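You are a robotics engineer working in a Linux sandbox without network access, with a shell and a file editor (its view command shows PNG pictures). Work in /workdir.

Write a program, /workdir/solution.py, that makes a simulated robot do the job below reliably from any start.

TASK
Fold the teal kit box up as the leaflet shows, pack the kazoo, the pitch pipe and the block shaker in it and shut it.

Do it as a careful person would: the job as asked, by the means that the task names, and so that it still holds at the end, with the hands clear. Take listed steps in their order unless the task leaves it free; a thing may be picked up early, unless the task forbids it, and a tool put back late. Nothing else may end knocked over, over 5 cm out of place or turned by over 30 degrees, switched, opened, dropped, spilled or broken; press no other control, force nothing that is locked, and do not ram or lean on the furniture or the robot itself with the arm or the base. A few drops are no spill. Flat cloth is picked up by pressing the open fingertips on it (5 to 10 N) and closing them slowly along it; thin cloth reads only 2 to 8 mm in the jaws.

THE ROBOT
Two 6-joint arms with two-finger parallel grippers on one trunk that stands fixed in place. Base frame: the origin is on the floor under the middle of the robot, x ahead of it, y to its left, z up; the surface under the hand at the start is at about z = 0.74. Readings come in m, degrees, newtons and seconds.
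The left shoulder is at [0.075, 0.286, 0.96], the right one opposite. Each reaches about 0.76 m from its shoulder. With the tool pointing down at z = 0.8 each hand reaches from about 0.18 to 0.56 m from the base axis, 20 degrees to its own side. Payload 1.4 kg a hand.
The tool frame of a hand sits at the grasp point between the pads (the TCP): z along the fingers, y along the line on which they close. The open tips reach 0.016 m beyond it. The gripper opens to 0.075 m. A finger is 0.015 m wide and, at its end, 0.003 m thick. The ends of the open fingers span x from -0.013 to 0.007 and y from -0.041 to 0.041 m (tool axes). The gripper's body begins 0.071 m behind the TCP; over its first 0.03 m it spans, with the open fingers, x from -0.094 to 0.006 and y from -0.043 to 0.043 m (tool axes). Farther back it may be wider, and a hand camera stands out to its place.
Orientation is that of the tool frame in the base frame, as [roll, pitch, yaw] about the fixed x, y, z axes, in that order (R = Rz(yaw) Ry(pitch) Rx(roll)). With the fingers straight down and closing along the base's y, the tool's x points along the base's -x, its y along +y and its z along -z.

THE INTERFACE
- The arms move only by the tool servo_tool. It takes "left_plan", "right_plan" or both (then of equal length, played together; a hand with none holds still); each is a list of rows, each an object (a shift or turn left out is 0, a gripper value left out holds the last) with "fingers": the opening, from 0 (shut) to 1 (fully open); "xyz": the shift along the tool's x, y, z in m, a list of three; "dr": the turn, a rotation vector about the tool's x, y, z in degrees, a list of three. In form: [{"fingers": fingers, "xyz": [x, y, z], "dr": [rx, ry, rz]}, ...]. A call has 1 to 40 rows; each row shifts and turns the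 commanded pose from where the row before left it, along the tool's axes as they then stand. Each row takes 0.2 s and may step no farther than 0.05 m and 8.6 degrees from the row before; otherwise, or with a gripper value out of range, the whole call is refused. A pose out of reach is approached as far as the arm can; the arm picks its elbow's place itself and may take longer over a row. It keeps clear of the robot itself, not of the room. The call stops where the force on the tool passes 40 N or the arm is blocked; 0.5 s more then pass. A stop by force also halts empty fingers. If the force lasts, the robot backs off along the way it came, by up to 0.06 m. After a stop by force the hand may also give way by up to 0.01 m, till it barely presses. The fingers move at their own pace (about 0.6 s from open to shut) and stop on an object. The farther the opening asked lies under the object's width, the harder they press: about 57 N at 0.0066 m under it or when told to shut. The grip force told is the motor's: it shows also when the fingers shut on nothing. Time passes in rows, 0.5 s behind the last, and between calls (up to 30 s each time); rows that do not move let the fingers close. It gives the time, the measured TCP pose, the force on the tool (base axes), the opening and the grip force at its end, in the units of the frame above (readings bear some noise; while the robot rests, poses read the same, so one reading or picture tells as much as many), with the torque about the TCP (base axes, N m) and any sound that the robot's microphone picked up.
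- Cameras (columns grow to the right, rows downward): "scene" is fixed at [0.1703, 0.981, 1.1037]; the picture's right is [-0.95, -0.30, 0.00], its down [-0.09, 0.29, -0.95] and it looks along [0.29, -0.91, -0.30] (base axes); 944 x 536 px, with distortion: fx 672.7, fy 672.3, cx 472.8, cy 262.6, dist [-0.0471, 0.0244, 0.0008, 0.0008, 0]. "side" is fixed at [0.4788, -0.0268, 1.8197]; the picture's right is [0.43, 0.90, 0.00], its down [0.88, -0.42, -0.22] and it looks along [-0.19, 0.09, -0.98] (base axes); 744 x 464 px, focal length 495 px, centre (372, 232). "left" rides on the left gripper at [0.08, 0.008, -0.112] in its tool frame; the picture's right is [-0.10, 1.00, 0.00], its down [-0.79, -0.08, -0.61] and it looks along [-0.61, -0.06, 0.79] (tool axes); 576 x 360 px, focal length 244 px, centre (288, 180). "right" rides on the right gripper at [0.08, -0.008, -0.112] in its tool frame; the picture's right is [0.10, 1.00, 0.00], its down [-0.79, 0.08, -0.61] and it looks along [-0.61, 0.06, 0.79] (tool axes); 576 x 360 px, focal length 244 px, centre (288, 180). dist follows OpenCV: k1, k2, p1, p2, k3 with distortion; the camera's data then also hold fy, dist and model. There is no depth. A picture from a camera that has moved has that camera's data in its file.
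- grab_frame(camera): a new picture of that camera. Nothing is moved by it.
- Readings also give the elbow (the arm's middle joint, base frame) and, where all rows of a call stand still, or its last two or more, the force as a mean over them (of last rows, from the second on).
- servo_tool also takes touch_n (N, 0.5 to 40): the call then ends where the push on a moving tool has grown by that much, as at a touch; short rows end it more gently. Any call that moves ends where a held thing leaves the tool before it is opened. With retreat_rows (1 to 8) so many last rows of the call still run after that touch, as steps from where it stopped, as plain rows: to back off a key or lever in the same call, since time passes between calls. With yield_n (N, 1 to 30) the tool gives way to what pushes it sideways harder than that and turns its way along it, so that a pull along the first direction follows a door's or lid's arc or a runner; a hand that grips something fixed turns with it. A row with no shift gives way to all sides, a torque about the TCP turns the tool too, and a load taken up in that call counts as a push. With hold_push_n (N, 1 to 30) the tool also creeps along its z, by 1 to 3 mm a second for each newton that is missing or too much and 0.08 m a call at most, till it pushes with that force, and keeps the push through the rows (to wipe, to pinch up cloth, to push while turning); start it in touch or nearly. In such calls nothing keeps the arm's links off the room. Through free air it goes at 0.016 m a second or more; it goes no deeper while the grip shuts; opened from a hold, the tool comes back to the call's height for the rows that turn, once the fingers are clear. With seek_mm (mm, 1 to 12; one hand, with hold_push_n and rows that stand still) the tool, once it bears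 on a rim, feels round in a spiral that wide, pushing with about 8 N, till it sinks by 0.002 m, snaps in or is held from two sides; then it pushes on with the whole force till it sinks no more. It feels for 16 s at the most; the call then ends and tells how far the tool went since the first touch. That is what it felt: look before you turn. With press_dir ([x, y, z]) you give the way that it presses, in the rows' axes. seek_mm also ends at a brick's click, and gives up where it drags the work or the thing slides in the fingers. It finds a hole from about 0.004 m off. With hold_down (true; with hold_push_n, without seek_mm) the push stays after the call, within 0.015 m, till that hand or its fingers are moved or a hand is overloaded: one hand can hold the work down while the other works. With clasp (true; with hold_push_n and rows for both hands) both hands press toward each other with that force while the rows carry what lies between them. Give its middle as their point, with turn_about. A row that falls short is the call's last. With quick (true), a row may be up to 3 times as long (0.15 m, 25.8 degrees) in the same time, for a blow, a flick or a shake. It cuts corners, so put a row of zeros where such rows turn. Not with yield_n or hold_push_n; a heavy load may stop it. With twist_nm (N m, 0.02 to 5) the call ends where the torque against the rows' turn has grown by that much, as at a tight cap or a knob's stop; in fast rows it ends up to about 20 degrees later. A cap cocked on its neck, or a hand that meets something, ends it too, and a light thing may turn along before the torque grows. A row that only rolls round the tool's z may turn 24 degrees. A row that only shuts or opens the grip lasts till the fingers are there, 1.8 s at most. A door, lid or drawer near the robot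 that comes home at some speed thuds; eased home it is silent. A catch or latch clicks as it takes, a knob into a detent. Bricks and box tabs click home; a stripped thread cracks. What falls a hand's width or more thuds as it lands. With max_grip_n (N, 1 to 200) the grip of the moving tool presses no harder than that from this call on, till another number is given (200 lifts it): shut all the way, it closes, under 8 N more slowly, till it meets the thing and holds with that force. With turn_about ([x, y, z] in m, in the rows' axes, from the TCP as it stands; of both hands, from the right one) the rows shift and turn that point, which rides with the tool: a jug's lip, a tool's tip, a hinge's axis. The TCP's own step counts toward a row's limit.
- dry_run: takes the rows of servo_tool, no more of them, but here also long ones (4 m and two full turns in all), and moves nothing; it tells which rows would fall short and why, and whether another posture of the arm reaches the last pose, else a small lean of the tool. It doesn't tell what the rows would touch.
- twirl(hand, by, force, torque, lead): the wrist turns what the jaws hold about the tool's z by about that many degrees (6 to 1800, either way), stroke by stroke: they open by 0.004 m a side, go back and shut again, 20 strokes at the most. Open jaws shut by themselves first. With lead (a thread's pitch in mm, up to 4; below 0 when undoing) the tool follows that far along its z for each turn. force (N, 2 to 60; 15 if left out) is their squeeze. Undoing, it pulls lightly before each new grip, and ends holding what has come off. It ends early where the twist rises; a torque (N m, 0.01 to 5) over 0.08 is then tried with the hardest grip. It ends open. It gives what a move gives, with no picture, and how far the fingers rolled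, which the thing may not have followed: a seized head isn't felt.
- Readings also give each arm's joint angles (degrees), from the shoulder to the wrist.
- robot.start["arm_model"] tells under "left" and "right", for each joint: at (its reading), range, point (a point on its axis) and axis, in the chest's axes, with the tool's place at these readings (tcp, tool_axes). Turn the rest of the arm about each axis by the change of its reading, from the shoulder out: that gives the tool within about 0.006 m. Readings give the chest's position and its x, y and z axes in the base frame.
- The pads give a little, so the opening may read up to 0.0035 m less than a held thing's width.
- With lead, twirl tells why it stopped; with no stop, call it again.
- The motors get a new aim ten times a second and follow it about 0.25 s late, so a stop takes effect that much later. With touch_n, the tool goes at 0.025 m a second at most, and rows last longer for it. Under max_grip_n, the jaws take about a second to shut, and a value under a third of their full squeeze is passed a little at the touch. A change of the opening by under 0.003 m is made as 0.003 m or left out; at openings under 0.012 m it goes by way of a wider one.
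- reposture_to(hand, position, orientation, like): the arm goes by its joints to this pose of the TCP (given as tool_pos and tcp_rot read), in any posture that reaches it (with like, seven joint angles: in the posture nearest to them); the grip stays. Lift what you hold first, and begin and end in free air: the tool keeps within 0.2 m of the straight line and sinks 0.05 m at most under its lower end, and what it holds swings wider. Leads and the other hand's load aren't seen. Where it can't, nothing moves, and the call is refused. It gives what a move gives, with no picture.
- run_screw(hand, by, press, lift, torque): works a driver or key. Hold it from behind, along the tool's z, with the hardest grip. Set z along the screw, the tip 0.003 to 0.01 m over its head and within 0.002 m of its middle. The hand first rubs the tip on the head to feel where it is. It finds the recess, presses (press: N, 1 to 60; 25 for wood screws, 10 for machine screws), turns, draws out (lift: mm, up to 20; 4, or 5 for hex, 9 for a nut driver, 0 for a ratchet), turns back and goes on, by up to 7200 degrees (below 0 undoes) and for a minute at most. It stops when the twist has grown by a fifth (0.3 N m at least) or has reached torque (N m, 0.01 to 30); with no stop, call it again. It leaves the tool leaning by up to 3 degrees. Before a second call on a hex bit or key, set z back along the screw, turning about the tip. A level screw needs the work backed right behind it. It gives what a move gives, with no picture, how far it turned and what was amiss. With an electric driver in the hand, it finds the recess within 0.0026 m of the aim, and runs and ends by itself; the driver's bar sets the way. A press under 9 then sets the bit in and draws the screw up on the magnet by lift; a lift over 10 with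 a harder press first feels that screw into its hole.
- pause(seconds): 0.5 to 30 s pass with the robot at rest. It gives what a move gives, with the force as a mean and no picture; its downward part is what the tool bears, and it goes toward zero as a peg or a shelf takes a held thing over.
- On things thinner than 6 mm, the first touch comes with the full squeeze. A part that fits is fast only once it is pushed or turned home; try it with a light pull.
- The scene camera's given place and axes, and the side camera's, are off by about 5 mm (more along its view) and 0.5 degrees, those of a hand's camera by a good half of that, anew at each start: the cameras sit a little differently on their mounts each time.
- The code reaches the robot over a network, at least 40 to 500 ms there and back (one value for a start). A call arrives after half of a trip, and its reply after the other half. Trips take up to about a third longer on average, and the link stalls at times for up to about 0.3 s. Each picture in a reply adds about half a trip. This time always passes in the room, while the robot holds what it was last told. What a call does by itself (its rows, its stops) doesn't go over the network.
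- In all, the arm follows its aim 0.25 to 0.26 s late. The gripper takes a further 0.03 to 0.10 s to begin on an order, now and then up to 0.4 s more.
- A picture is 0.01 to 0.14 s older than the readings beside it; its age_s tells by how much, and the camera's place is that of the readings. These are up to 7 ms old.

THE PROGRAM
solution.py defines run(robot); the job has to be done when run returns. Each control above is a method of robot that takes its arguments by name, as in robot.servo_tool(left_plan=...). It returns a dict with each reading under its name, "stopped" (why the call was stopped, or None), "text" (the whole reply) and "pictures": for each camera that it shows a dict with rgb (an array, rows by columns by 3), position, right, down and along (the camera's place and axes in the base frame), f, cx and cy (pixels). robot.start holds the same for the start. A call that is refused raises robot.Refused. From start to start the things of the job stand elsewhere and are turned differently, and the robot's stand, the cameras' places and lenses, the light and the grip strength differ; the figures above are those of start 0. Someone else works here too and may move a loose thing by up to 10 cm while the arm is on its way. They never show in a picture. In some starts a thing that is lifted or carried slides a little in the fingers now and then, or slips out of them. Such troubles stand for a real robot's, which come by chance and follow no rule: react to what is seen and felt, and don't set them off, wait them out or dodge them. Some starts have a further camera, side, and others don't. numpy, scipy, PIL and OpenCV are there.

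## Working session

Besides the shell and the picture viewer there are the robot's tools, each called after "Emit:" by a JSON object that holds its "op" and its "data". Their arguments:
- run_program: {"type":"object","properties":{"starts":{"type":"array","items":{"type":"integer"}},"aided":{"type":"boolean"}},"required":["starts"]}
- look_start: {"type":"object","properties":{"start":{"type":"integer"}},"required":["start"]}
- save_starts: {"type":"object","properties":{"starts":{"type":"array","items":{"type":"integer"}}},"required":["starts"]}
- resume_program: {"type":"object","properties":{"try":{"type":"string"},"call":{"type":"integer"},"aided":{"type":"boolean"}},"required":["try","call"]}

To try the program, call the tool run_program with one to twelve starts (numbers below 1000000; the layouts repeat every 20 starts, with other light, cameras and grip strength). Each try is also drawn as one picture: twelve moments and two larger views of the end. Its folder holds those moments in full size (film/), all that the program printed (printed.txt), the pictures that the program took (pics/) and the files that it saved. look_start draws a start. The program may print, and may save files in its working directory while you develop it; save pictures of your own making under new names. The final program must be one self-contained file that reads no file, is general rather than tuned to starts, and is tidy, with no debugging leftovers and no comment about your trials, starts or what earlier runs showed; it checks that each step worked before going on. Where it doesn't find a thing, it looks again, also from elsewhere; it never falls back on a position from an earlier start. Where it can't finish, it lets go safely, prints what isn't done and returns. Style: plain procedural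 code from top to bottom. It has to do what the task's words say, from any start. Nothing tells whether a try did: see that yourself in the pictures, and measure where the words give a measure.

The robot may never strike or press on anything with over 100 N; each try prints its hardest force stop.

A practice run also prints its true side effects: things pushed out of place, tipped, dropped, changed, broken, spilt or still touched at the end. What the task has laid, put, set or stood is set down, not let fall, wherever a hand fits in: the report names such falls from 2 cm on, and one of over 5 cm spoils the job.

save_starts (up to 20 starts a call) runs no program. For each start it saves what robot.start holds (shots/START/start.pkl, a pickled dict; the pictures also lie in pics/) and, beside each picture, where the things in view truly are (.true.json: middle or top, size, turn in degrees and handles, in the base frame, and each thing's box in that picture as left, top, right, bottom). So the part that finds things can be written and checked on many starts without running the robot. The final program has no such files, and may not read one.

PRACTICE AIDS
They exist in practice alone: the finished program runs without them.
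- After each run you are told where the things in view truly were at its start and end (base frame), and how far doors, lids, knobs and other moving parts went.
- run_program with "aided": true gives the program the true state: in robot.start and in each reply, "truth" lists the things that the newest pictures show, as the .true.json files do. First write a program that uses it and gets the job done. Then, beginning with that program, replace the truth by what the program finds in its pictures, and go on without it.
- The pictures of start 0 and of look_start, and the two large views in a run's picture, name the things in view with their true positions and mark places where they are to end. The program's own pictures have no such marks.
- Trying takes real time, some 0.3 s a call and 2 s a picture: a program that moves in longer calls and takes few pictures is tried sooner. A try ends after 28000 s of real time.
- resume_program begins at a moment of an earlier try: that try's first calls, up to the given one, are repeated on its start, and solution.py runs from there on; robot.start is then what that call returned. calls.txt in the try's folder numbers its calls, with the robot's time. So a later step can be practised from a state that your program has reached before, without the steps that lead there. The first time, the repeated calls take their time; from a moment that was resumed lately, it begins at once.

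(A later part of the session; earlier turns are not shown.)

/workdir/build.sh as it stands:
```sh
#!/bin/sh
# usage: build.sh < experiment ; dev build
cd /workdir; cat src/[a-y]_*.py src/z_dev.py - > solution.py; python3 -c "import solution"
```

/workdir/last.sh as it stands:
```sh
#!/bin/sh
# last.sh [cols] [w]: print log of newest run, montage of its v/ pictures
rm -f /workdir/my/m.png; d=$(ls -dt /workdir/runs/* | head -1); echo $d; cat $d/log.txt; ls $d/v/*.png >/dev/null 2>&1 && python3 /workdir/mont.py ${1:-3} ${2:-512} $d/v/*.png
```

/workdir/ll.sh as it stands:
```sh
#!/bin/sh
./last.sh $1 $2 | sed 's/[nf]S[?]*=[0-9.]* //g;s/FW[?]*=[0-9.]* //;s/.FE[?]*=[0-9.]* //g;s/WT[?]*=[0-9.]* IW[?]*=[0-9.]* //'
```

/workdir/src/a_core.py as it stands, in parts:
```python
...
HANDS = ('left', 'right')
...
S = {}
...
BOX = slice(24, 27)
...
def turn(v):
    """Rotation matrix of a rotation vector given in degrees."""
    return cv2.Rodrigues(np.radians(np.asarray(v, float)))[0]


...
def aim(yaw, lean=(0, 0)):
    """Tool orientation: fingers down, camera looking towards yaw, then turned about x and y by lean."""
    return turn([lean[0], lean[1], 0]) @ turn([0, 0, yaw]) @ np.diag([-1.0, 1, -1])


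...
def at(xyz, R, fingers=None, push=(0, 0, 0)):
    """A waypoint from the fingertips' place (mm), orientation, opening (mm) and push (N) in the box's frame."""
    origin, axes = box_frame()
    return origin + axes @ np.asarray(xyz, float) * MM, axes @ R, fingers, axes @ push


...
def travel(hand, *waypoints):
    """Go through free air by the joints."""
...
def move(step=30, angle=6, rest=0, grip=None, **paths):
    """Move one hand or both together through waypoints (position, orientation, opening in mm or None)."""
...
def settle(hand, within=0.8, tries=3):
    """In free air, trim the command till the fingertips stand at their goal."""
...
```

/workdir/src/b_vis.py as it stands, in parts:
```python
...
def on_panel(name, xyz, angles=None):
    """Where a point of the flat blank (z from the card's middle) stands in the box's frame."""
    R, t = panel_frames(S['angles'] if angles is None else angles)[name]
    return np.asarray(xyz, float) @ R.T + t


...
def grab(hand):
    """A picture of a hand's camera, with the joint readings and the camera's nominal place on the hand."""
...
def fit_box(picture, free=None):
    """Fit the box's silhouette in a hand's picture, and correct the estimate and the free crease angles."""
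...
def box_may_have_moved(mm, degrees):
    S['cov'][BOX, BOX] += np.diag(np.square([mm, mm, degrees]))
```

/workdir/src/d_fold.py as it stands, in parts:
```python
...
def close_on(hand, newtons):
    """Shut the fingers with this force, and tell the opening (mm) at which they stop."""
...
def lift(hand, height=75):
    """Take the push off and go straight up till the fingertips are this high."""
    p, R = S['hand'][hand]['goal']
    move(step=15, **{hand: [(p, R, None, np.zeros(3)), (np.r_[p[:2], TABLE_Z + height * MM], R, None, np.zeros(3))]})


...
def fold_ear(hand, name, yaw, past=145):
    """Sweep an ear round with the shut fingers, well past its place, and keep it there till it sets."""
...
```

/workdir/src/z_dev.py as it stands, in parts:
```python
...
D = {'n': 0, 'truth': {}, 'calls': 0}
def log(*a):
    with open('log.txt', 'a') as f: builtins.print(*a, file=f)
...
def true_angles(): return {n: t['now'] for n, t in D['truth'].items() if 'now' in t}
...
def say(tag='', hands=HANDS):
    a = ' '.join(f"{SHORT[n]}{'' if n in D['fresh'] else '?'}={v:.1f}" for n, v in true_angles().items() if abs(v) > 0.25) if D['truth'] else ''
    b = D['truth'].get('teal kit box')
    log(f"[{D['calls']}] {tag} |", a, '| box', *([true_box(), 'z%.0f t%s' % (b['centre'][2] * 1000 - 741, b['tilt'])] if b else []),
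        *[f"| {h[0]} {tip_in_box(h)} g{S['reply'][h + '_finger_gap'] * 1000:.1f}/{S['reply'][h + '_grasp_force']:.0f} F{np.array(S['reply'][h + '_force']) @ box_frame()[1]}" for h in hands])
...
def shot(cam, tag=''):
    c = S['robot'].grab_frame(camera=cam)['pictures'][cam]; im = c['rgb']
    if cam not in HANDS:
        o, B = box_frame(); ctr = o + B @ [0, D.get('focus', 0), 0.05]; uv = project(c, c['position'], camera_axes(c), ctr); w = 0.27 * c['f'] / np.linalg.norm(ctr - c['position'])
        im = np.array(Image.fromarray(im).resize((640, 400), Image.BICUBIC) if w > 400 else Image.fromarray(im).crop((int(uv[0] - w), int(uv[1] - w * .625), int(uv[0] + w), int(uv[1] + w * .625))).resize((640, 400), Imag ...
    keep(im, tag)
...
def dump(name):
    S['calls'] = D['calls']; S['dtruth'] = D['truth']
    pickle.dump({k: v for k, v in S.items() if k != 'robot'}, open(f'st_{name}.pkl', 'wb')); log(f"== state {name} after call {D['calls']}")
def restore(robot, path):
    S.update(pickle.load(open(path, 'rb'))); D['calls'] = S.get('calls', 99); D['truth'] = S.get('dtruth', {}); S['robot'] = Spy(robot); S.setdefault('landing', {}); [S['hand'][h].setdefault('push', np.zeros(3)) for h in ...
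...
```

```bash
cd /workdir; tail -30 runs/050_start13/log.txt; ls runs | tail -5; nproc; free -g
```

```text
== state hold after call 513
[519] gripped | nS=88.7 FW=89.4 nFE?=89.6 WT=81.4 IW=97.6 fS=88.7 nBE=83.3 fFE?=89.6 fBE=92.6 nW=93.1 LF=85.7 fW=86.3 | box [376.  36.   0.] z0 t0 | l [ -3.5 298.3   4.5] g2.6/28 F[-1.8  0.2  1.5]
[520] 60 | nS=88.7 FW=89.4 nFE?=89.6 WT=81.4 IW=97.6 fS=88.7 nBE=83.3 fFE?=89.6 fBE=92.6 nW=93.1 LF=63.3 L=37.7 fW=86.3 | box [376.  36.   0.] z0 t0 | l [ -2.3 224.6 150.1] g2.6/27 F[-1.9  4.5  1.2]
[522] released | nS=88.7 FW=89.4 nFE?=89.6 WT=81.4 IW=97.6 BW=2.4 fS=88.7 nBE=83.2 fFE?=89.6 fBE=92.6 nW=93.1 LF=65.6 L=16.9 fW?=86.3 | box [376.  37.   0.] z0 t0 | l [  3.9 262.6 136.5] g45.4/0 F[-0.6  0.6 -3.3]
[525] 72 | nS=88.7 FW=89.4 nFE?=89.6 WT=81.4 IW=97.6 BW?=2.4 fS=88.7 nBE=83.2 fFE?=89.6 fBE=92.6 nW=93.1 LF=65.6 L=51.0 fW=86.3 | box [376.  37.   0.] z0 t0 | l [  3.6 172.3 145. ] g0.0/41 F[ 2.7  2.8 -0.9]
[526] up | nS=88.7 FW=89.4 nFE?=89.6 WT=81.4 IW=97.6 BW=28.6 fS=88.7 nBE=100.2 fFE?=89.6 fBE=100.1 nW=93.1 LF?=65.6 L=84.3 fW=86.2 | box [376.  37.   0.] z0 t0 | l [ 11.8 103.4  73.8] g0.0/41 F[-1.  14.4 10. ]
[528] let go | nS=88.7 FW=89.4 nFE?=89.6 WT=81.4 IW=97.6 BW=17.0 fS=88.7 nBE?=119.8 fFE?=89.6 fBE=92.8 nW=93.1 LF=65.5 L=45.8 fW=86.5 | box [376.  36.   0.] z0 t0 | l [  8.2 161.5  63.6] g0.0/40 F[-0.4 -0.7  0.1]
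[536] hold | nS?=88.7 FW=89.5 nFE?=89.6 WT=81.4 IW=97.6 BW=16.8 fS=88.7 nBE=84.2 fFE?=89.6 fBE=92.8 nW=93.1 LF=65.5 L=45.5 fW=86.5 | box [376.  35.   0.] z0 t0 | l [  8.  161.6  63.5] g0.0/41 F[-1.3 -1.8  1.4] | r [  2.1 -82.7  43.3] g0.0/36 F[-0.7 -0.8 14.2]
== state wall after call 536
[537] 60 | nS?=88.7 FW=90.6 nFE?=89.6 WT=82.3 IW=96.7 BW=37.6 fS=88.8 nBE=104.6 fFE?=89.6 fBE=106.5 nW=93.1 LF=65.5 L=79.0 fW=86.3 | box [378.  28.  -1.] z0 t0 | l [ 6.4 79.4 93.9] g0.0/41 F[-4.1 17.3 20.3] | r [  2.4 -85.5  43.6] g0.0/36 F[-0.2 -2.2 15.7]
[538] open | nS=88.9 FW=89.4 nFE?=89.6 WT=84.1 IW=95.0 BW=19.5 fS=88.9 nBE=84.3 fFE?=89.6 fBE=92.8 nW=93.1 LF?=65.5 L=51.1 fW=86.5 | box [371. -91.  -4.] z2 t1 | l [ 5.7 68.8 54.7] g64.0/0 F[-1.5 -0.4 -0.5] | r [ -13.8 -107.1    3.5] g0.0/36 F[0.3 0.4 3.4]
[539] astride | nS=88.9 FW=89.4 nFE?=89.6 WT=84.1 IW=95.0 BW=18.5 fS=88.9 nBE=84.3 fFE?=89.6 fBE=92.8 nW=93.1 LF?=65.5 L=49.0 fW=86.5 | box [371. -91.  -4.] z2 t1 | l [ 6.2 66.9 53.2] g64.0/0 F[ 0.4 -0.6  1.2] | r [ -13.8 -107.1    3.5] g0.0/36 F[ 0.5 -0.8  4. ]
== state astride after call 540
[541] right off | nS=88.9 FW=89.4 nFE?=89.6 WT=84.1 IW=95.0 BW=18.6 fS=88.9 nBE=84.3 fFE?=89.6 fBE?=92.8 nW=93.1 LF=65.4 L=49.1 fW=86.5 | box [372. -91.  -4.] z0 t0 | l [ 6.2 66.9 53.2] g64.0/0 F[ 0.1 -0.5  1.1] | r [   2.2 -133.8   88.1] g0.0/36 F[-0.2  0.8  0. ]
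[542] 68 | nS=88.9 FW=89.4 nFE?=89.6 WT=84.1 IW=95.0 BW=18.4 fS=88.9 nBE?=84.3 fFE?=89.6 fBE=92.8 nW=93.1 LF=65.4 L=49.8 fW=86.5 | box [372. -99.  -4.] z0 t0 | l [ 6.2 63.3 49.2] g64.0/0 F[-1.6  2.  -0.6] | r [   2.2 -133.9   88.1] g0.0/36 F[ 1.3  0.1 -0.3]
[548] tuck 68 65.4 | nS=88.9 FW?=89.4 nFE?=89.6 WT=84.1 IW=95.0 BW=18.5 fS=88.9 nBE=84.2 fFE?=89.6 fBE=92.8 nW=93.1 LF=65.4 L=49.6 fW=86.4 | box [372. -99.  -4.] z0 t0 | l [ 6.2 63.3 49.1] g64.0/0 F[-2.3  1.8 -0.3] | r [ -0.4 -79.6  93.7] g0.0/36 F[-0.1 -1.1  1.3]
[549] tuck 69 80 | nS=88.9 FW?=89.4 nFE?=89.6 WT=84.1 IW=95.0 BW=18.5 fS=88.9 nBE=84.2 fFE?=89.6 fBE=92.8 nW=93.1 LF=65.4 L=49.6 fW=86.4 | box [ 372. -102.   -4.] z0 t0 | l [ 5.7 61.1 49.9] g64.0/0 F[-2.2  1.9  0.2] | r [  0.1 -73.6  89.5] g0.0/36 F[ 1.5 -0.6  0.9]
[550] tuck 70 92 | nS=88.9 FW?=89.4 nFE?=89.6 WT=84.1 IW=95.0 BW=18.7 fS=88.9 nBE=84.2 fFE?=89.6 fBE=92.8 nW=93.1 LF=65.4 L=49.6 fW=86.4 | box [ 373. -105.   -4.] z0 t0 | l [ 6.9 58.8 51.9] g64.0/0 F[-0.7  2.  -0.3] | r [ -2.9 -71.2  82.6] g0.0/36 F[-0.1 -1.8  1.6]
[551] tuck 72 105 | nS=88.9 FW?=89.4 nFE?=89.6 WT=84.1 IW=95.0 BW=18.7 fS=88.8 nBE=84.2 fFE?=89.6 fBE=92.8 nW=93.1 LF=65.4 L=49.7 fW=86.4 | box [ 373. -108.   -4.] z0 t0 | l [ 6.9 57.3 51. ] g64.0/0 F[-1.8  2.  -0.2] | r [ -3.  -66.   76.8] g0.0/36 F[ 0.2 -0.7  1.2]
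[553] down 76 | nS=88.9 FW?=89.4 nFE?=89.6 WT=84.1 IW=95.0 BW=18.6 fS=88.8 nBE=84.2 fFE?=89.6 fBE=92.8 nW=93.1 LF=65.4 L=49.9 fW=86.4 | box [ 373. -111.   -4.] z0 t0 | l [ 6.2 58.  47.1] g64.0/0 F[-1.6  1.8  0.5] | r [ -1.7 -67.6  65.6] g0.0/37 F[2.2 0.2 0.2]
[554] down 80 | nS=88.9 FW?=89.4 nFE?=89.6 WT=84.1 IW=95.0 BW=18.6 fS=88.8 nBE=84.2 fFE?=89.6 fBE=92.7 nW=93.1 LF=65.4 L=50.0 fW=86.4 | box [ 373. -116.   -4.] z0 t0 | l [ 5.9 56.9 44.4] g64.0/0 F[-1.9  2.3 -0.2] | r [ -1.4 -68.3  55. ] g0.0/36 F[-0.7  1.2  1.8]
[555] right back | nS=88.9 FW=89.4 nFE?=89.6 WT=84.1 IW=95.0 BW=18.1 fS=88.8 nBE=84.2 fFE?=89.6 fBE=92.7 nW=93.1 LF?=65.4 L=49.0 fW=86.4 | box [ 373. -117.   -4.] z0 t0 | l [ 5.7 61.6 41. ] g64.0/0 F[-4.3  2.2  0.9] | r [   0.5 -107.9   48.5] g0.0/36 F[-0.8  1.9  0.8]
[556] left down | nS=88.9 FW=89.4 nFE?=89.6 WT=84.1 IW=95.0 BW=18.1 fS=88.8 nBE=84.2 fFE?=89.6 fBE=92.7 nW=93.1 LF?=65.4 L=49.3 fW=86.4 | box [ 372. -124.   -4.] z0 t0 | l [ 4.4 62.2 33.1] g64.0/0 F[-1.8  1.5  1.1] | r [   0.6 -107.9   48.6] g0.0/36 F[-1.5  0.3  2. ]
[559] press | nS=88.9 FW?=89.4 nFE?=89.6 WT=84.1 IW=95.0 BW=18.0 fS=88.8 nBE=84.2 fFE?=89.6 fBE=92.7 nW=93.1 LF=65.4 L=48.7 fW=86.4 | box [ 372. -126.   -4.] z0 t0 | l [ 4.4 62.1 33.2] g64.0/0 F[-3.1  0.9  0.7] | r [ -3.2 -61.9  38.7] g0.0/36 F[0.6 1.  0.7]
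[560] left off | nS=88.9 FW?=89.4 nFE?=89.6 WT=84.1 IW=95.0 BW=17.6 fS=88.8 nBE=84.2 fFE?=89.6 fBE=92.7 nW=93.1 LF=65.4 L=48.0 fW=86.4 | box [ 371. -140.   -4.] z0 t0 | l [  3.4  61.2 126.9] g64.0/0 F[ 0.6  1.1 -0.6] | r [ -3.2 -61.9  38.7] g0.0/36 F[ 0.2 -0.7  2. ]
[561] waited | nS=88.9 FW?=89.4 nFE?=89.6 WT=84.1 IW=95.0 BW=17.6 fS=88.8 nBE=84.1 fFE?=89.6 fBE=92.7 nW=93.1 LF=65.4 L=48.0 fW=86.4 | box [ 371. -140.   -4.] z0 t0 | l [  3.5  61.2 126.8] g64.0/0 F[ 0.6  1.3 -1.7] | r [ -3.2 -61.9  38.7] g0.0/36 F[-0.1 -0.1  1.2]
[562] up | nS=88.9 FW?=89.4 nFE?=89.6 WT=84.1 IW=95.0 BW=17.6 fS=88.8 nBE=84.1 fFE?=89.6 fBE=92.7 nW=93.1 LF=65.4 L=48.0 fW=86.4 | box [ 371. -140.   -4.] z0 t0 | r [  2.6 -59.3 118.3] g0.0/36 F[-0.2 -0.5 -1.4]
[563] end | nS=88.9 FW?=89.4 nFE?=89.6 WT=84.1 IW=95.0 BW=17.6 fS=88.8 nBE=84.1 fFE?=89.6 fBE=92.7 nW=93.1 LF=65.4 L=48.0 fW=86.4 | box [ 371. -140.   -4.] z0 t0
[564] end | nS=88.9 FW?=89.4 nFE?=89.6 WT=84.1 IW=95.0 BW=17.6 fS=88.8 nBE=84.1 fFE?=89.6 fBE=92.7 nW=93.1 LF=65.4 L=48.0 fW=86.4 | box [ 371. -140.   -4.] z0 t0
[565] end | nS=88.8 FW?=89.4 nFE?=89.6 WT=84.1 IW=95.0 BW=17.6 fS=88.8 nBE=84.1 fFE?=89.6 fBE=92.7 nW=93.0 LF=65.4 L=48.0 fW=86.4 | box [ 371. -140.   -4.] z0 t0
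046_start13
047_start13
048_start13
049_start13
050_start13
2
               total        used        free      shared  buff/cache   available
Mem:               3           0           3           0           0           3
Swap:              0           0           0
```

View /workdir/start0/pics/000_scene.png

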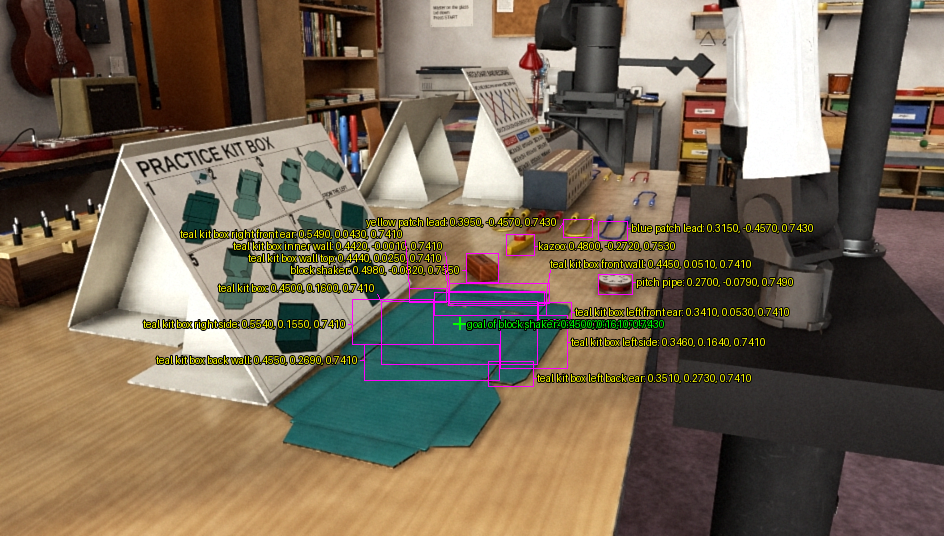

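```bash
cd /workdir && cat > exp.py <<'EOF'
def exp(robot):
    restore(robot, '/workdir/runs/050_start13/st_wing.pkl'); D['focus'] = 0.0; S['angles'].update(true_angles())
    for h in HANDS: S['hand'][h]['doubt'] = 2
    Q = aim(0, (40, 0)); Q2 = aim(0, (55, 0))
    travel('left', at((0, 200, 120), aim(0), 75)); travel('left', at((0, 150, 130), aim(10), 75))
    c = grab('left'); box_may_have_moved(3, 1); log(fit_box(c), S['fit'][2:], S['est'][BOX])
    travel('right', at((0, -85, 90), Q, 0)); move(step=8, right=[at((0, -81, 54), Q, 0)]); settle('right')
    move(step=3, right=[at((0, -81, 47), Q, 0), at((0, -81, 47), Q, 0, (0, 0, -14))]); say('hold')
    fold_ear('left', 'near back ear', 50, 158); say('ear'); fold_ear('left', 'far back ear', 65, 160); say('ear'); S['angles'].update(true_angles())
    def flap(t, gap=0, depth=9, pull=0, lf=None):
        lf = 70 - t / 2 if lf is None else lf
        a = {'back wall': t, 'lid': 0, 'lid flap': lf}
        way = np.array([0, np.cos(np.radians(t)), np.sin(np.radians(t))])
        return at(on_panel('lid flap', (0, 295.2 + depth, 0), a) + pull * way, turn([t + lf - 90, 0, 0]) @ aim(0, (0, -min(35, 15 + t / 3))), gap, pull * way)
    travel('left', at((0, 280, 110), aim(0), 50), flap(0, 50, 60))
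    lift('right', 70); Q1 = aim(0, (30, 0)); move(step=12, right=[at((0, -25, 70), Q1, 0), at((0, -20, 10), Q1, 0)])
    move(step=3, right=[at((0, -20, 3), Q1, 0), at((0, -20, 3), Q1, 0, (0, 0, -14))]); say('hold'); dump('hold')
    move(step=10, left=[flap(0, 50)]); settle('left'); close_on('left', 25); say('gripped', ['left'])
    move(step=6, angle=3, left=[flap(t, pull=min(1.5, t / 10)) for t in (5, 10, 20, 30, 40)]); shot('scene', '40'); say('40', ['left'])
    move(step=6, angle=3, left=[flap(t, pull=1.5) for t in (50, 60, 70)]); shot('scene', '70'); say('70', ['left'])
    move(step=6, angle=3, left=[flap(t, pull=1.5) for t in (80, 90)]); shot('scene', '90'); say('90', ['left'])
    S['reply'] = S['robot'].pause(seconds=12)
    move(step=8, left=[flap(t, pull=1) for t in (80, 70, 60, 50)] + [flap(45, lf=55)] + [flap(45, 45, lf=55)] * 3 + [flap(45, 45, 60, lf=55)]); shot('scene', 'rel'); say('released', ['left'])
    lift('right', 70); move(step=10, right=[at((0, -85, 70), Q, 0)]); move(step=8, right=[at((0, -81, 54), Q, 0)]); settle('right')
    move(step=3, right=[at((0, -81, 47), Q, 0), at((0, -81, 47), Q, 0, (0, 0, -12))]); say('hold'); dump('wall')
    def on(b, l, d, lean=-35, f=(0, 0), clear=0): return at(on_panel('lid', (0, 131.6 + d, -3.5 - clear), {'back wall': b, 'lid': l}), aim(0, (lean, 0)), 0, (0, *f))
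    b0 = true_angles()['back wall']
    travel('left', at((0, 320, 190), aim(0, (-25, 0)), 0)); move(step=15, left=[on(b0, 0, 120, -45, clear=70), on(b0, 0, 120, -50, clear=15)]); say('behind', ['left'])
    move(step=6, left=[on(*p) for p in [(b0, 0, 120, -50), (55, 5, 115, -48), (62, 10, 105, -45)]]); shot('scene', 'sweep'); say('sweep', ['left'])
    move(step=6, left=[on(*p) for p in [(62, 12, 55, -45), (75, 22, 55, -40)]]); shot('scene', 'sweep2'); say('sweep2', ['left'])
    move(step=6, left=[on(*p) for p in [(91, 35, 55, -35)]]); say('35', ['left'])
    move(step=6, left=[on(*p) for p in [(91, 50, 55, -30), (91, 62, 55, -26)]]); shot('scene', '60'); say('60')
    def astride(l, gap=64, lean=None, f=(0, 0)):
        front = on_panel('lid', (0, 131.6 + 55 + (l - 60) / 5, 0), {'back wall': 90, 'lid': l})
        if lean is None: lean = -np.degrees(np.arcsin((front[2] - 39) / (gap + 1.5)))
        R = aim(0, (lean, 0))
        return at(front + R[:, 1] * (gap / 2 + 1.5), R, gap, (0, *f))
    move(step=2.5, left=[astride(60, g, -26) for g in np.linspace(4, 64, 16)]); say('open')
    move(angle=2, step=3, left=[astride(60)]); say('astride'); shot('scene', 'astride'); dump('astride')
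    def tuck(l, lf, clear=0, f=0): return at(on_panel('lid flap', (0, 295.2 + 21, -2 - clear), {'back wall': 90, 'lid': l, 'lid flap': lf}), Q2, 0, (0, f, 0))
    move(step=8, right=[at((0, -81, 48), Q, 0), at((0, -95, 58), Q, 0), at((0, -135, 90), Q2, 0)]); say('right off')
    move(step=2, left=[astride(68)]); say('68'); shot('right', 'ready')
    lf = true_angles()['lid flap']
    move(step=8, right=[tuck(68, lf, 20)]); settle('right')
    for l, a, f in ((68, lf, 0), (69, 80, 1), (70, 92, 1.5), (72, 105, 2)):
        move(step=2, right=[tuck(l, a, 0, f)], left=[astride(l, f=(-f / 2, 0))]); say(f'tuck {l} {a}')
    shot('scene', 'tucked')
    for l in (76, 80):
        move(step=2, right=[tuck(l, 105, 0, 2)], left=[astride(l, f=(-1, -1))]); say(f'down {l}')
    move(step=4, right=[tuck(80, 105, 35)], left=[astride(81, f=(0, -2))]); say('right back')
    move(step=1.5, left=[astride(91, f=(0, -3))]); say('left down'); shot('scene', 'down')
    move(step=10, right=[at((0, -110, 95), Q, 0), at((0, -60, 90), Q, 0)])
    move(step=2, right=[at((0, -60, 47), Q, 0, (0, 0, -2))], rest=1); say('press')
    lift('left', 130); say('left off')
    S['reply'] = S['robot'].pause(seconds=12); say('waited')
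    move(step=3, right=[at((0, -60, 120), Q, 0)], rest=1); say('up', ['right'])
    for k in range(3): S['reply'] = S['robot'].pause(seconds=20); say('end', [])
    shot('scene', 'end')
EOF
./build.sh < exp.py
```

```text
(no output)
```

Emit:
{"op": "resume_program", "data": {"try": "050_start13", "call": 491, "aided": true}}

```text
start 13: the program ran to its end; ended at 1572 s after 83 calls; force stops 0; side effects: wb box flap is still touched; picture: runs/051_start13/film.png
truly, at the start (base frame, m): teal kit box middle [0.365, 0.103, 0.741], turned -3.0 degrees; kazoo middle [0.323, -0.196, 0.753], turned 91.0 degrees; teal kit box inside top [0.365, 0.104, 0.743], turned -3.0 degrees; pitch pipe middle [0.555, -0.205, 0.749], turned 166.0 degrees; block shaker middle [0.412, -0.341, 0.755], turned -123.0 degrees; teal kit box left side middle [0.261, 0.108, 0.741], turned to 0.0 degrees (shut 90.0, open 0.0); teal kit box front wall middle [0.359, -0.007, 0.741], turned to -0.0 degrees (shut 90.0, open 0.0); teal kit box left front ear middle [0.255, -0.003, 0.741], turned to -0.0 degrees (shut 90.0, open 0.0); teal kit box wall top middle [0.357, -0.032, 0.741], turned to -0.0 degrees (shut 90.0, open 0.0); teal kit box inner wall middle [0.356, -0.058, 0.741], turned to 0.0 degrees (shut 90.0, open 0.0); teal kit box back wall middle [0.371, 0.212, 0.741], turned to -0.0 degrees (shut 90.0, open 0.0); teal kit box right side middle [0.469, 0.097, 0.741], turned to 0.0 degrees (shut 90.0, open 0.0); teal kit box left back ear middle [0.267, 0.217, 0.741], turned to 0.0 degrees (shut 90.0, open 0.0); teal kit box right front ear middle [0.462, -0.015, 0.741], turned to -0.0 degrees (shut 90.0, open 0.0); teal kit box right back ear middle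 [0.475, 0.205, 0.741], turned to 0.0 degrees (shut 90.0, open 0.0); leaflet middle [0.61, 0.089, 0.873], turned -91.0 degrees
truly, at the end (base frame, m): teal kit box middle [0.376, 0.04, 0.742], turned 1.0 degrees; kazoo middle [0.323, -0.196, 0.753], turned 91.0 degrees; teal kit box inside top [0.376, 0.042, 0.743], turned 1.0 degrees; pitch pipe middle [0.555, -0.205, 0.749], turned 166.0 degrees; block shaker middle [0.412, -0.341, 0.755], turned -123.0 degrees; teal kit box lid flap middle [0.376, -0.029, 0.86], turned to 41.6 degrees (shut 90.0, open 0.0); teal kit box lid middle [0.375, 0.06, 0.825], turned to 68.1 degrees (shut 90.0, open 0.0); teal kit box wall top middle [0.376, -0.043, 0.787], turned to 81.4 degrees (shut 90.0, open 0.0); teal kit box inner wall middle [0.376, -0.04, 0.765], turned to 97.6 degrees (shut 90.0, open 0.0); teal kit box front wall middle [0.376, -0.047, 0.764], turned to 89.4 degrees (shut 90.0, open 0.0); teal kit box left lid wing middle [0.299, 0.048, 0.811], turned to 93.0 degrees (shut 90.0, open 0.0); teal kit box right lid wing middle [0.454, 0.05, 0.811], turned to 86.6 degrees (shut 90.0, open 0.0); teal kit box back wall middle [0.375, 0.129, 0.764], turned to 83.4 degrees (shut 90.0, open 0.0); teal kit box right back ear middle [0.431, 0.124, 0.764], turned to 89.0 degrees (shut 90.0, open 0.0); teal kit box left back ear middle [0.318, 0.123, 0.764], turned to 89.0 degrees (shut 90.0, open 0.0); teal kit box right side middle [0.458, 0.041, 0.764], turned to 88.8 degrees (shut 90.0, open 0.0)
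truly, parts that move: teal kit box left side turns from 90 (shut) to 0 (open) degrees: 0 at the start, 0 to 88.7 on the way, 88.7 at the end; teal kit box front wall turns from 90 (shut) to 0 (open) degrees: -0 at the start, -0 to 90 on the way, 89.4 at the end; teal kit box left front ear turns from 90 (shut) to 0 (open) degrees: -0 at the start, -0 to -0 on the way, -0 at the end; teal kit box wall top turns from 90 (shut) to 0 (open) degrees: -0 at the start, -0 to 81.4 on the way, 81.4 at the end; teal kit box inner wall turns from 90 (shut) to 0 (open) degrees: 0 at the start, 0 to 97.6 on the way, 97.6 at the end; teal kit box back wall turns from 90 (shut) to 0 (open) degrees: -0 at the start, -0.1 to 90.7 on the way, 83.4 at the end; teal kit box right side turns from 90 (shut) to 0 (open) degrees: 0 at the start, 0 to 88.9 on the way, 88.8 at the end; teal kit box left back ear turns from 90 (shut) to 0 (open) degrees: 0 at the start, 0 to 157.5 on the way, 89 at the end
```

```bash
cd /workdir && ./ll.sh 4 400 | cut -c1-230
```

```text
/workdir/runs/051_start13
   resync left [ 4.3  1.1 -6. ] [-0.5 -2.7 -0.2]
   resync left [-0.7  0.7  0.8] [-0.3 -0.2  0.1]
156 (156, 162, array([ 1.6,  1.6,  0.4, -0. , -0.1, -0.7])) [376.9  25.9  -0.8]
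   resync right [ 0.1  1.1 -2.5] [-0.3  0.3 -0.3]
[500] hold | nBE=82.6 fBE=70.8 nW=93.1 LF?=65.3 fW=86.4 | box [376.  35.   0.] z1 t0 | l [  1.1 151.1 130.9] g74.6/0 F[-2.9  1.3 -0.1] | r [ -1.9 -83.4  42.9] g0.0/36 F[ 1.1 -1.3 17.5]
   lean 0.0
[504]    ear near back ear | nBE=157.4 fBE=70.8 nW=93.1 LF?=65.3 fW=86.4 | box [376.  35.   0.] z1 t0 | l [-61.8  58.7  19.8] g0.0/40 F[ 2.5 -0.5 -1.2]
[506] ear | nBE=94.3 fBE=70.8 nW=93.1 LF?=65.3 fW=86.4 | box [376.  35.   0.] z1 t0 | l [-54.4 106.1  74.7] g0.0/40 F[ 1.6 -1.5 -1.4] | r [ -2.1 -82.9  42.9] g0.0/36 F[ 1.1 -1.2 16.4]
   lean 1.2074182697257333e-06
[510]    ear far back ear | nBE=94.3 fBE=152.4 nW?=93.1 LF?=65.3 fW=86.4 | box [376.  36.   0.] z1 t0 | l [61.4 58.6 20.5] g0.0/41 F[-3.9  2.9  0.4]
[512] ear | nBE=94.3 fBE=91.2 nW?=93.1 LF?=65.3 fW=86.4 | box [376.  36.   0.] z1 t0 | l [ 56.3 105.8  74.1] g0.0/41 F[ 2.7 -1.6 -1.9] | r [ -2.1 -82.8  42.8] g0.0/36 F[ 0.3 -1.  16.7]
[516] hold | nBE=94.2 fBE=91.1 nW=93.1 LF=65.3 fW=86.4 | box [376.  37.   0.] z0 t0 | l [  0.2 312.9  58.2] g49.6/0 F[ 3.8  0.6 -0.6] | r [ -0.7 -22.7  -1.8] g0.0/36 F[-0.7 -0.8 15.4]
== state hold after call 516
[521] gripped | nBE=94.2 fBE=91.1 nW=93.1 LF=70.4 L=0.3 fW=86.3 | box [376.  37.   0.] z0 t0 | l [  1.6 302.4  10.8] g2.6/28 F[0.6 1.4 0.8]
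[523] 40 | nBE=94.2 fBE=91.1 nW=93.1 LF=48.9 L=12.0 fW=86.3 | box [375.  37.   1.] z0 t0 | l [ -2.  251.5 143.3] g2.6/28 F[ 1.3  0.2 -5.5]
[525] 70 | nBE=94.2 fBE=91.1 nW=93.1 LF=34.7 L=11.3 fW=86.3 | box [374.  38.   1.] z0 t0 | l [  0.6 161.3 206.6] g2.6/28 F[-1.4  2.6 -3.1]
[527] 90 | BW=82.5 nBE=94.2 fBE=91.1 nW=93.1 LF=24.5 L=9.2 fW?=86.3 | box [374.  38.   1.] z0 t0 | l [  2.1  86.8 220.2] g2.6/28 F[-2.2  4.2 -2.9]
[530] released | BW=38.7 nBE=94.2 fBE=91.1 nW=93.1 LF=53.0 fW?=86.3 | box [375.  39.   1.] z0 t0 | l [  1.1 221.7 209. ] g45.4/0 F[-0.   0.8 -2.2]
[536] hold | BW?=38.7 nBE=94.2 fBE=91.1 nW=93.1 LF=53.0 fW=86.3 | box [375.  39.   1.] z0 t0 | l [  1.1 221.7 209. ] g45.4/0 F[ 0.1  0.9 -1.5] | r [ -1.5 -84.8  40.2] g0.0/36 F[-1.7 -1.6 14.8]
== state wall after call 536
[538] behind | BW=40.0 nBE?=94.2 fBE=91.1 nW=93.1 LF=53.0 fW=86.3 | box [375.  39.   1.] z0 t0 | l [  0.2 223.4  89.7] g0.0/40 F[ 3.2  2.5 -0.4]
[540] sweep | BW=68.0 nBE?=94.2 fBE=91.1 nW=93.1 LF=53.0 L=3.5 fW=86.3 | box [375.  39.   1.] z1 t0 | l [ -0.1 143.  141. ] g0.0/41 F[ 3.1  1.7 -0.3]
[542] sweep2 | BW=84.8 nBE=94.2 fBE=91.1 nW=93.1 LF=53.0 L=4.4 fW=86.3 | box [375.  39.   1.] z1 t0 | l [-0.3 96.6 98.1] g0.0/40 F[-0.2  1.5 -1.6]
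[543] 35 | BW=90.7 nBE=94.2 fBE=92.7 nW=93.1 LF=53.0 L=29.7 fW=86.3 | box [375.  39.   1.] z1 t0 | l [ 0.9 62.5 92.2] g0.0/41 F[-2.8  3.6  1.1]
[545] 60 | BW=90.7 nBE=94.2 fBE=92.7 nW=93.1 LF=53.0 L=56.3 fW=86.3 | box [375.  39.   1.] z1 t0 | l [ 0.5 44.1 75.6] g0.0/41 F[-5.1  4.3  0.8] | r [ -1.8 -84.5  40.2] g0.0/36 F[ 0.  -0.8 14. ]
[546] open | BW=90.6 nBE=94.2 fBE=92.0 nW=93.1 LF=52.9 L=58.9 fW=86.4 | box [375.  39.   1.] z0 t0 | l [ 1.6 62.7 64.8] g63.7/0 F[-0.5 -0.9  2.9] | r [ -1.8 -84.5  40.2] g0.0/36 F[-1.3 -0.2 12.9]
[547] astride | BW=90.6 nBE=94.2 fBE=92.0 nW=93.1 LF=52.9 L=56.8 fW=86.4 | box [375.  39.   1.] z0 t0 | l [ 1.5 63.1 62.7] g63.4/0 F[1.3 0.6 3.4] | r [ -1.8 -84.4  40.2] g0.0/36 F[-1.  -2.4 13.2]
== state astride after call 548
[549] right off | BW=90.6 nBE=94.2 fBE=92.0 nW=93.1 LF=52.9 L=56.8 fW=86.4 | box [375.  39.   1.] z0 t0 | l [ 1.4 63.1 62.8] g63.4/0 F[2.3 0.2 4. ] | r [   2.5 -135.8   91.9] g0.0/36 F[-0.4  0.2  0.6]
[550] 68 | BW=90.6 nBE=94.2 fBE=92.0 nW=93.1 LF=52.9 L=62.9 fW=86.5 | box [375.  39.   1.] z0 t0 | l [ 0.5 60.1 59.8] g63.7/0 F[-1.9  2.1  3.4] | r [   2.6 -135.8   91.9] g0.0/35 F[0.6 0.3 0.1]
[556] tuck 68 52.9 | BW=90.6 nBE=94.2 fBE=91.8 nW=93.1 LF=58.1 L=63.0 fW=86.5 | box [375.  39.   1.] z0 t0 | l [ 0.4 60.  59.8] g63.4/0 F[-2.9  1.2  2. ] | r [  0.4 -84.6 100.1] g0.0/35 F[-0.3 -1.2  2.3]
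[557] tuck 69 80 | BW=90.6 nBE=94.2 fBE=91.4 nW=93.1 LF=73.0 L=63.9 fW=86.5 | box [375.  39.   1.] z0 t0 | l [ 0.2 59.5 59.4] g63.4/0 F[-1.4  2.7  4.4] | r [  0.5 -78.5  90.6] g0.0/36 F[ 0.3 -1.6  1. ]
[558] tuck 70 92 | BW=90.6 nBE=94.2 fBE=91.3 nW=93.1 LF=79.9 L=64.9 fW=86.6 | box [375.  39.   1.] z0 t0 | l [ 0.1 59.3 58.9] g63.4/0 F[-1.6  2.1  2.6] | r [  0.7 -75.7  85. ] g0.0/36 F[-0.7 -1.9  1.3]
[559] tuck 72 105 | BW=90.6 nBE=94.2 fBE=91.2 nW=93.1 LF=88.0 L=66.5 fW=86.6 | box [375.  39.   0.] z0 t0 | l [-0.1 58.9 58. ] g63.4/0 F[-4.4  2.2  2.7] | r [  0.2 -72.6  78. ] g0.0/36 F[-1.2 -2.2  0.5]
[561] down 76 | BW=90.5 nBE=94.2 fBE=91.2 nW=93.1 LF=91.2 L=70.1 fW=86.7 | box [375.  39.   0.] z0 t0 | l [ 0.1 58.3 56.4] g63.4/0 F[-2.   1.8  4.8] | r [  0.6 -72.7  67. ] g0.0/35 F[ 2.9 -2.1 -0.3]
[562] down 80 | BW=90.3 nBE=94.2 fBE=91.2 nW=93.1 LF=91.5 L=74.6 fW=86.9 | box [375.  39.   0.] z0 t0 | l [-0.1 57.8 54.3] g63.7/0 F[-3.6  2.6  4.3] | r [ -0.8 -74.   54.7] g0.0/36 F[-0.9 -1.1  1.5]
[563] right back | BW=90.6 nBE=94.2 fBE=91.2 nW=93.1 LF=54.8 L=75.2 fW=86.9 | box [375.  39.   0.] z0 t0 | l [ 0.2 58.1 53.2] g63.4/0 F[-1.8  2.9  5.1] | r [   1.2 -108.9   49.9] g0.0/36 F[-0.8  1.3  0.7]
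[564] left down | BW=90.6 nBE=94.2 fBE=91.1 nW=93.1 LF=47.6 L=84.7 fW=87.2 | box [375.  39.   0.] z0 t0 | l [-0.3 57.3 48. ] g63.4/0 F[-3.1  2.9  5.1] | r [   1.2 -109.    49.8] g0.0/36 F[-0.5  0.6 -1.1]
[567] press | BW=89.3 nBE=94.2 fBE=89.5 nW=93.1 LF=22.8 L=88.3 fW=87.3 | box [375.  39.   0.] z0 t0 | l [-0.2 58.3 47.7] g63.4/0 F[-3.1  1.8  5.5] | r [ -1.6 -61.5  52.6] g0.0/36 F[-0.3 -2.2  5.9]
[568] left off | BW=89.2 nBE=94.2 fBE?=89.5 nW=93.1 LF=22.8 L=88.3 fW=87.3 | box [375.  39.   1.] z0 t0 | l [ -0.9  58.7 130.7] g63.4/0 F[-0.5  0.6 -2. ] | r [ -1.5 -61.3  52.7] g0.0/36 F[-1.4 -1.1  7. ]
[569] waited | BW=89.2 nBE=94.2 fBE?=89.5 nW=93.1 LF=22.8 L=88.3 fW=87.3 | box [376.  39.   1.] z0 t0 | l [ -0.9  58.7 130.6] g63.4/0 F[-0.9 -0.1 -2.3] | r [ -1.5 -61.3  52.7] g0.0/36 F[-1.  -1.8  6.6]
[570] up | BW=83.4 nBE=89.0 fBE=89.0 nW=93.1 LF=41.3 L=68.2 fW=86.6 | box [376.  40.   1.] z1 t0 | r [  0.9 -60.4 121.1] g0.0/36 F[-0.   1.2 -1.7]
[571] end | BW=83.4 nBE=89.0 fBE=89.0 nW=93.0 LF=41.4 L=68.1 fW=86.6 | box [376.  40.   1.] z1 t0
[572] end | BW=83.4 nBE=89.0 fBE=89.0 nW=93.0 LF=41.5 L=68.1 fW=86.6 | box [376.  40.   1.] z1 t0
[573] end | BW=83.4 nBE=89.0 fBE=89.0 nW=93.0 LF=41.6 L=68.1 fW=86.6 | box [376.  40.   1.] z1 t0
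```

View /workdir/my/m.png

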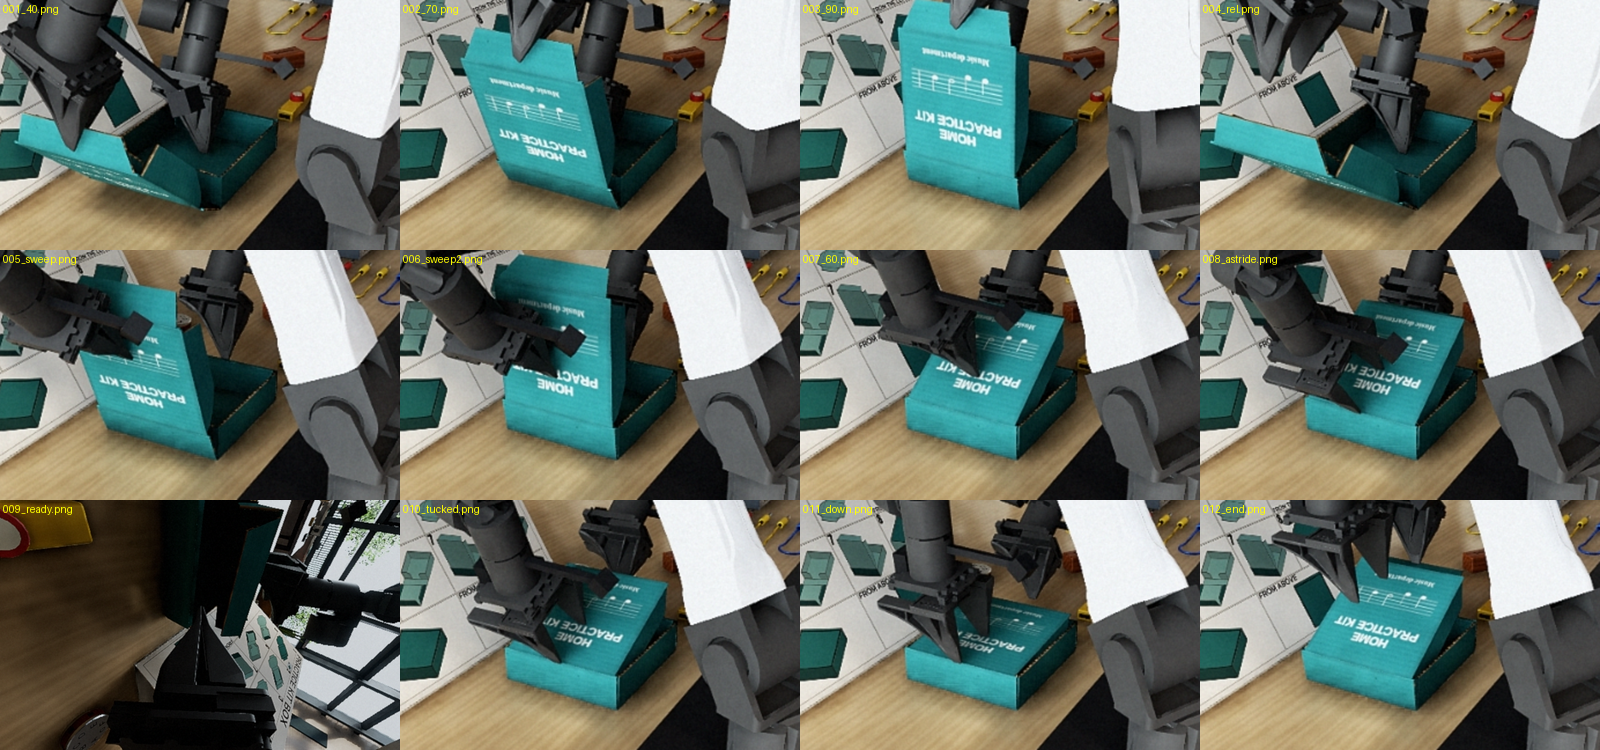

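```bash
cd /workdir && cp exp.py exp051.py
cat > exp.py <<'EOF'
def exp(robot):
    restore(robot, '/workdir/runs/051_start13/st_astride.pkl'); D['focus'] = 0.0; S['angles'].update(true_angles())
    Q = aim(0, (40, 0)); S['est'][25] += 4
    def astride(l, gap=64, lean=None, f=(0, 0)):
        front = on_panel('lid', (0, 131.6 + 55 + (l - 60) / 5, 0), {'back wall': 90, 'lid': l})
        if lean is None: lean = -np.degrees(np.arcsin((front[2] - 39) / (gap + 1.5)))
        R = aim(0, (lean, 0))
        return at(front + R[:, 1] * (gap / 2 + 1.5) - [0, 4, 0], R, gap, (0, *f))
    def over(l, a, lean, gap, up=0, f=(0, 0), order=None):
        R = aim(0, (lean, 0)); top = on_panel('lid', (0, 295.2 - a, -1.5 - up), {'back wall': 90, 'lid': l})
        return at(top - R[:, 1] * (gap / 2), R, gap if order is None else order, (0, *f))
    move(step=8, right=[at((0, -81, 48), Q, 0), at((0, -95, 58), Q, 0), at((0, -135, 90), Q, 0)]); say('right off')
    move(step=2, left=[astride(66)]); say('66')
    move(step=10, right=[at((0, -135, 140), Q, 50), over(61, 12, 40, 50, 20)]); settle('right'); shot('right', 'ready'); shot('scene', 'ready'); say('ready')
    for p in [(62, 14, 45, 45), (66, 16, 50, 36), (70, 19, 52, 28), (74, 20, 52, 26), (78, 20, 50, 26), (82, 20, 48, 26)]:
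        move(step=2, angle=3, rest=1, right=[over(*p, f=(1.5, -1))], left=[astride(p[0] + 2, f=(-1, 0))]); say(str(p))
    shot('scene', 'tucked'); shot('right', 'tucked')
    for p in [(83, 20, 35, 26), (84, 20, 20, 26), (85, 20, 10, 26)]:
        move(step=2, angle=3, rest=1, right=[over(*p, f=(0, -1))], left=[astride(p[0] + 2, f=(-1, 0))]); say(str(p))
    move(step=2, rest=1, right=[over(85, 20, 10, g) for g in (20, 14, 8, 2)]); say('shut')
    for l in (88, 91, 92):
        move(step=2, rest=1, right=[over(l, 20, 10, 2, f=(0, -3))], left=[astride(l, f=(-1, 0))]); say(f'down {l}')
    shot('scene', 'down'); dump('down')
    S['reply'] = S['robot'].pause(seconds=12); say('waited')
    move(step=5, left=[astride(90, 72)]); lift('left', 130); say('left off')
    move(step=3, right=[over(90, 20, 10, 2, 70)], rest=1); say('up', ['right'])
    for k in range(3): S['reply'] = S['robot'].pause(seconds=20); shot('scene', 'end') if k == 2 else 0; say('end', [])
EOF
./build.sh < exp.py
```

```text
(no output)
```

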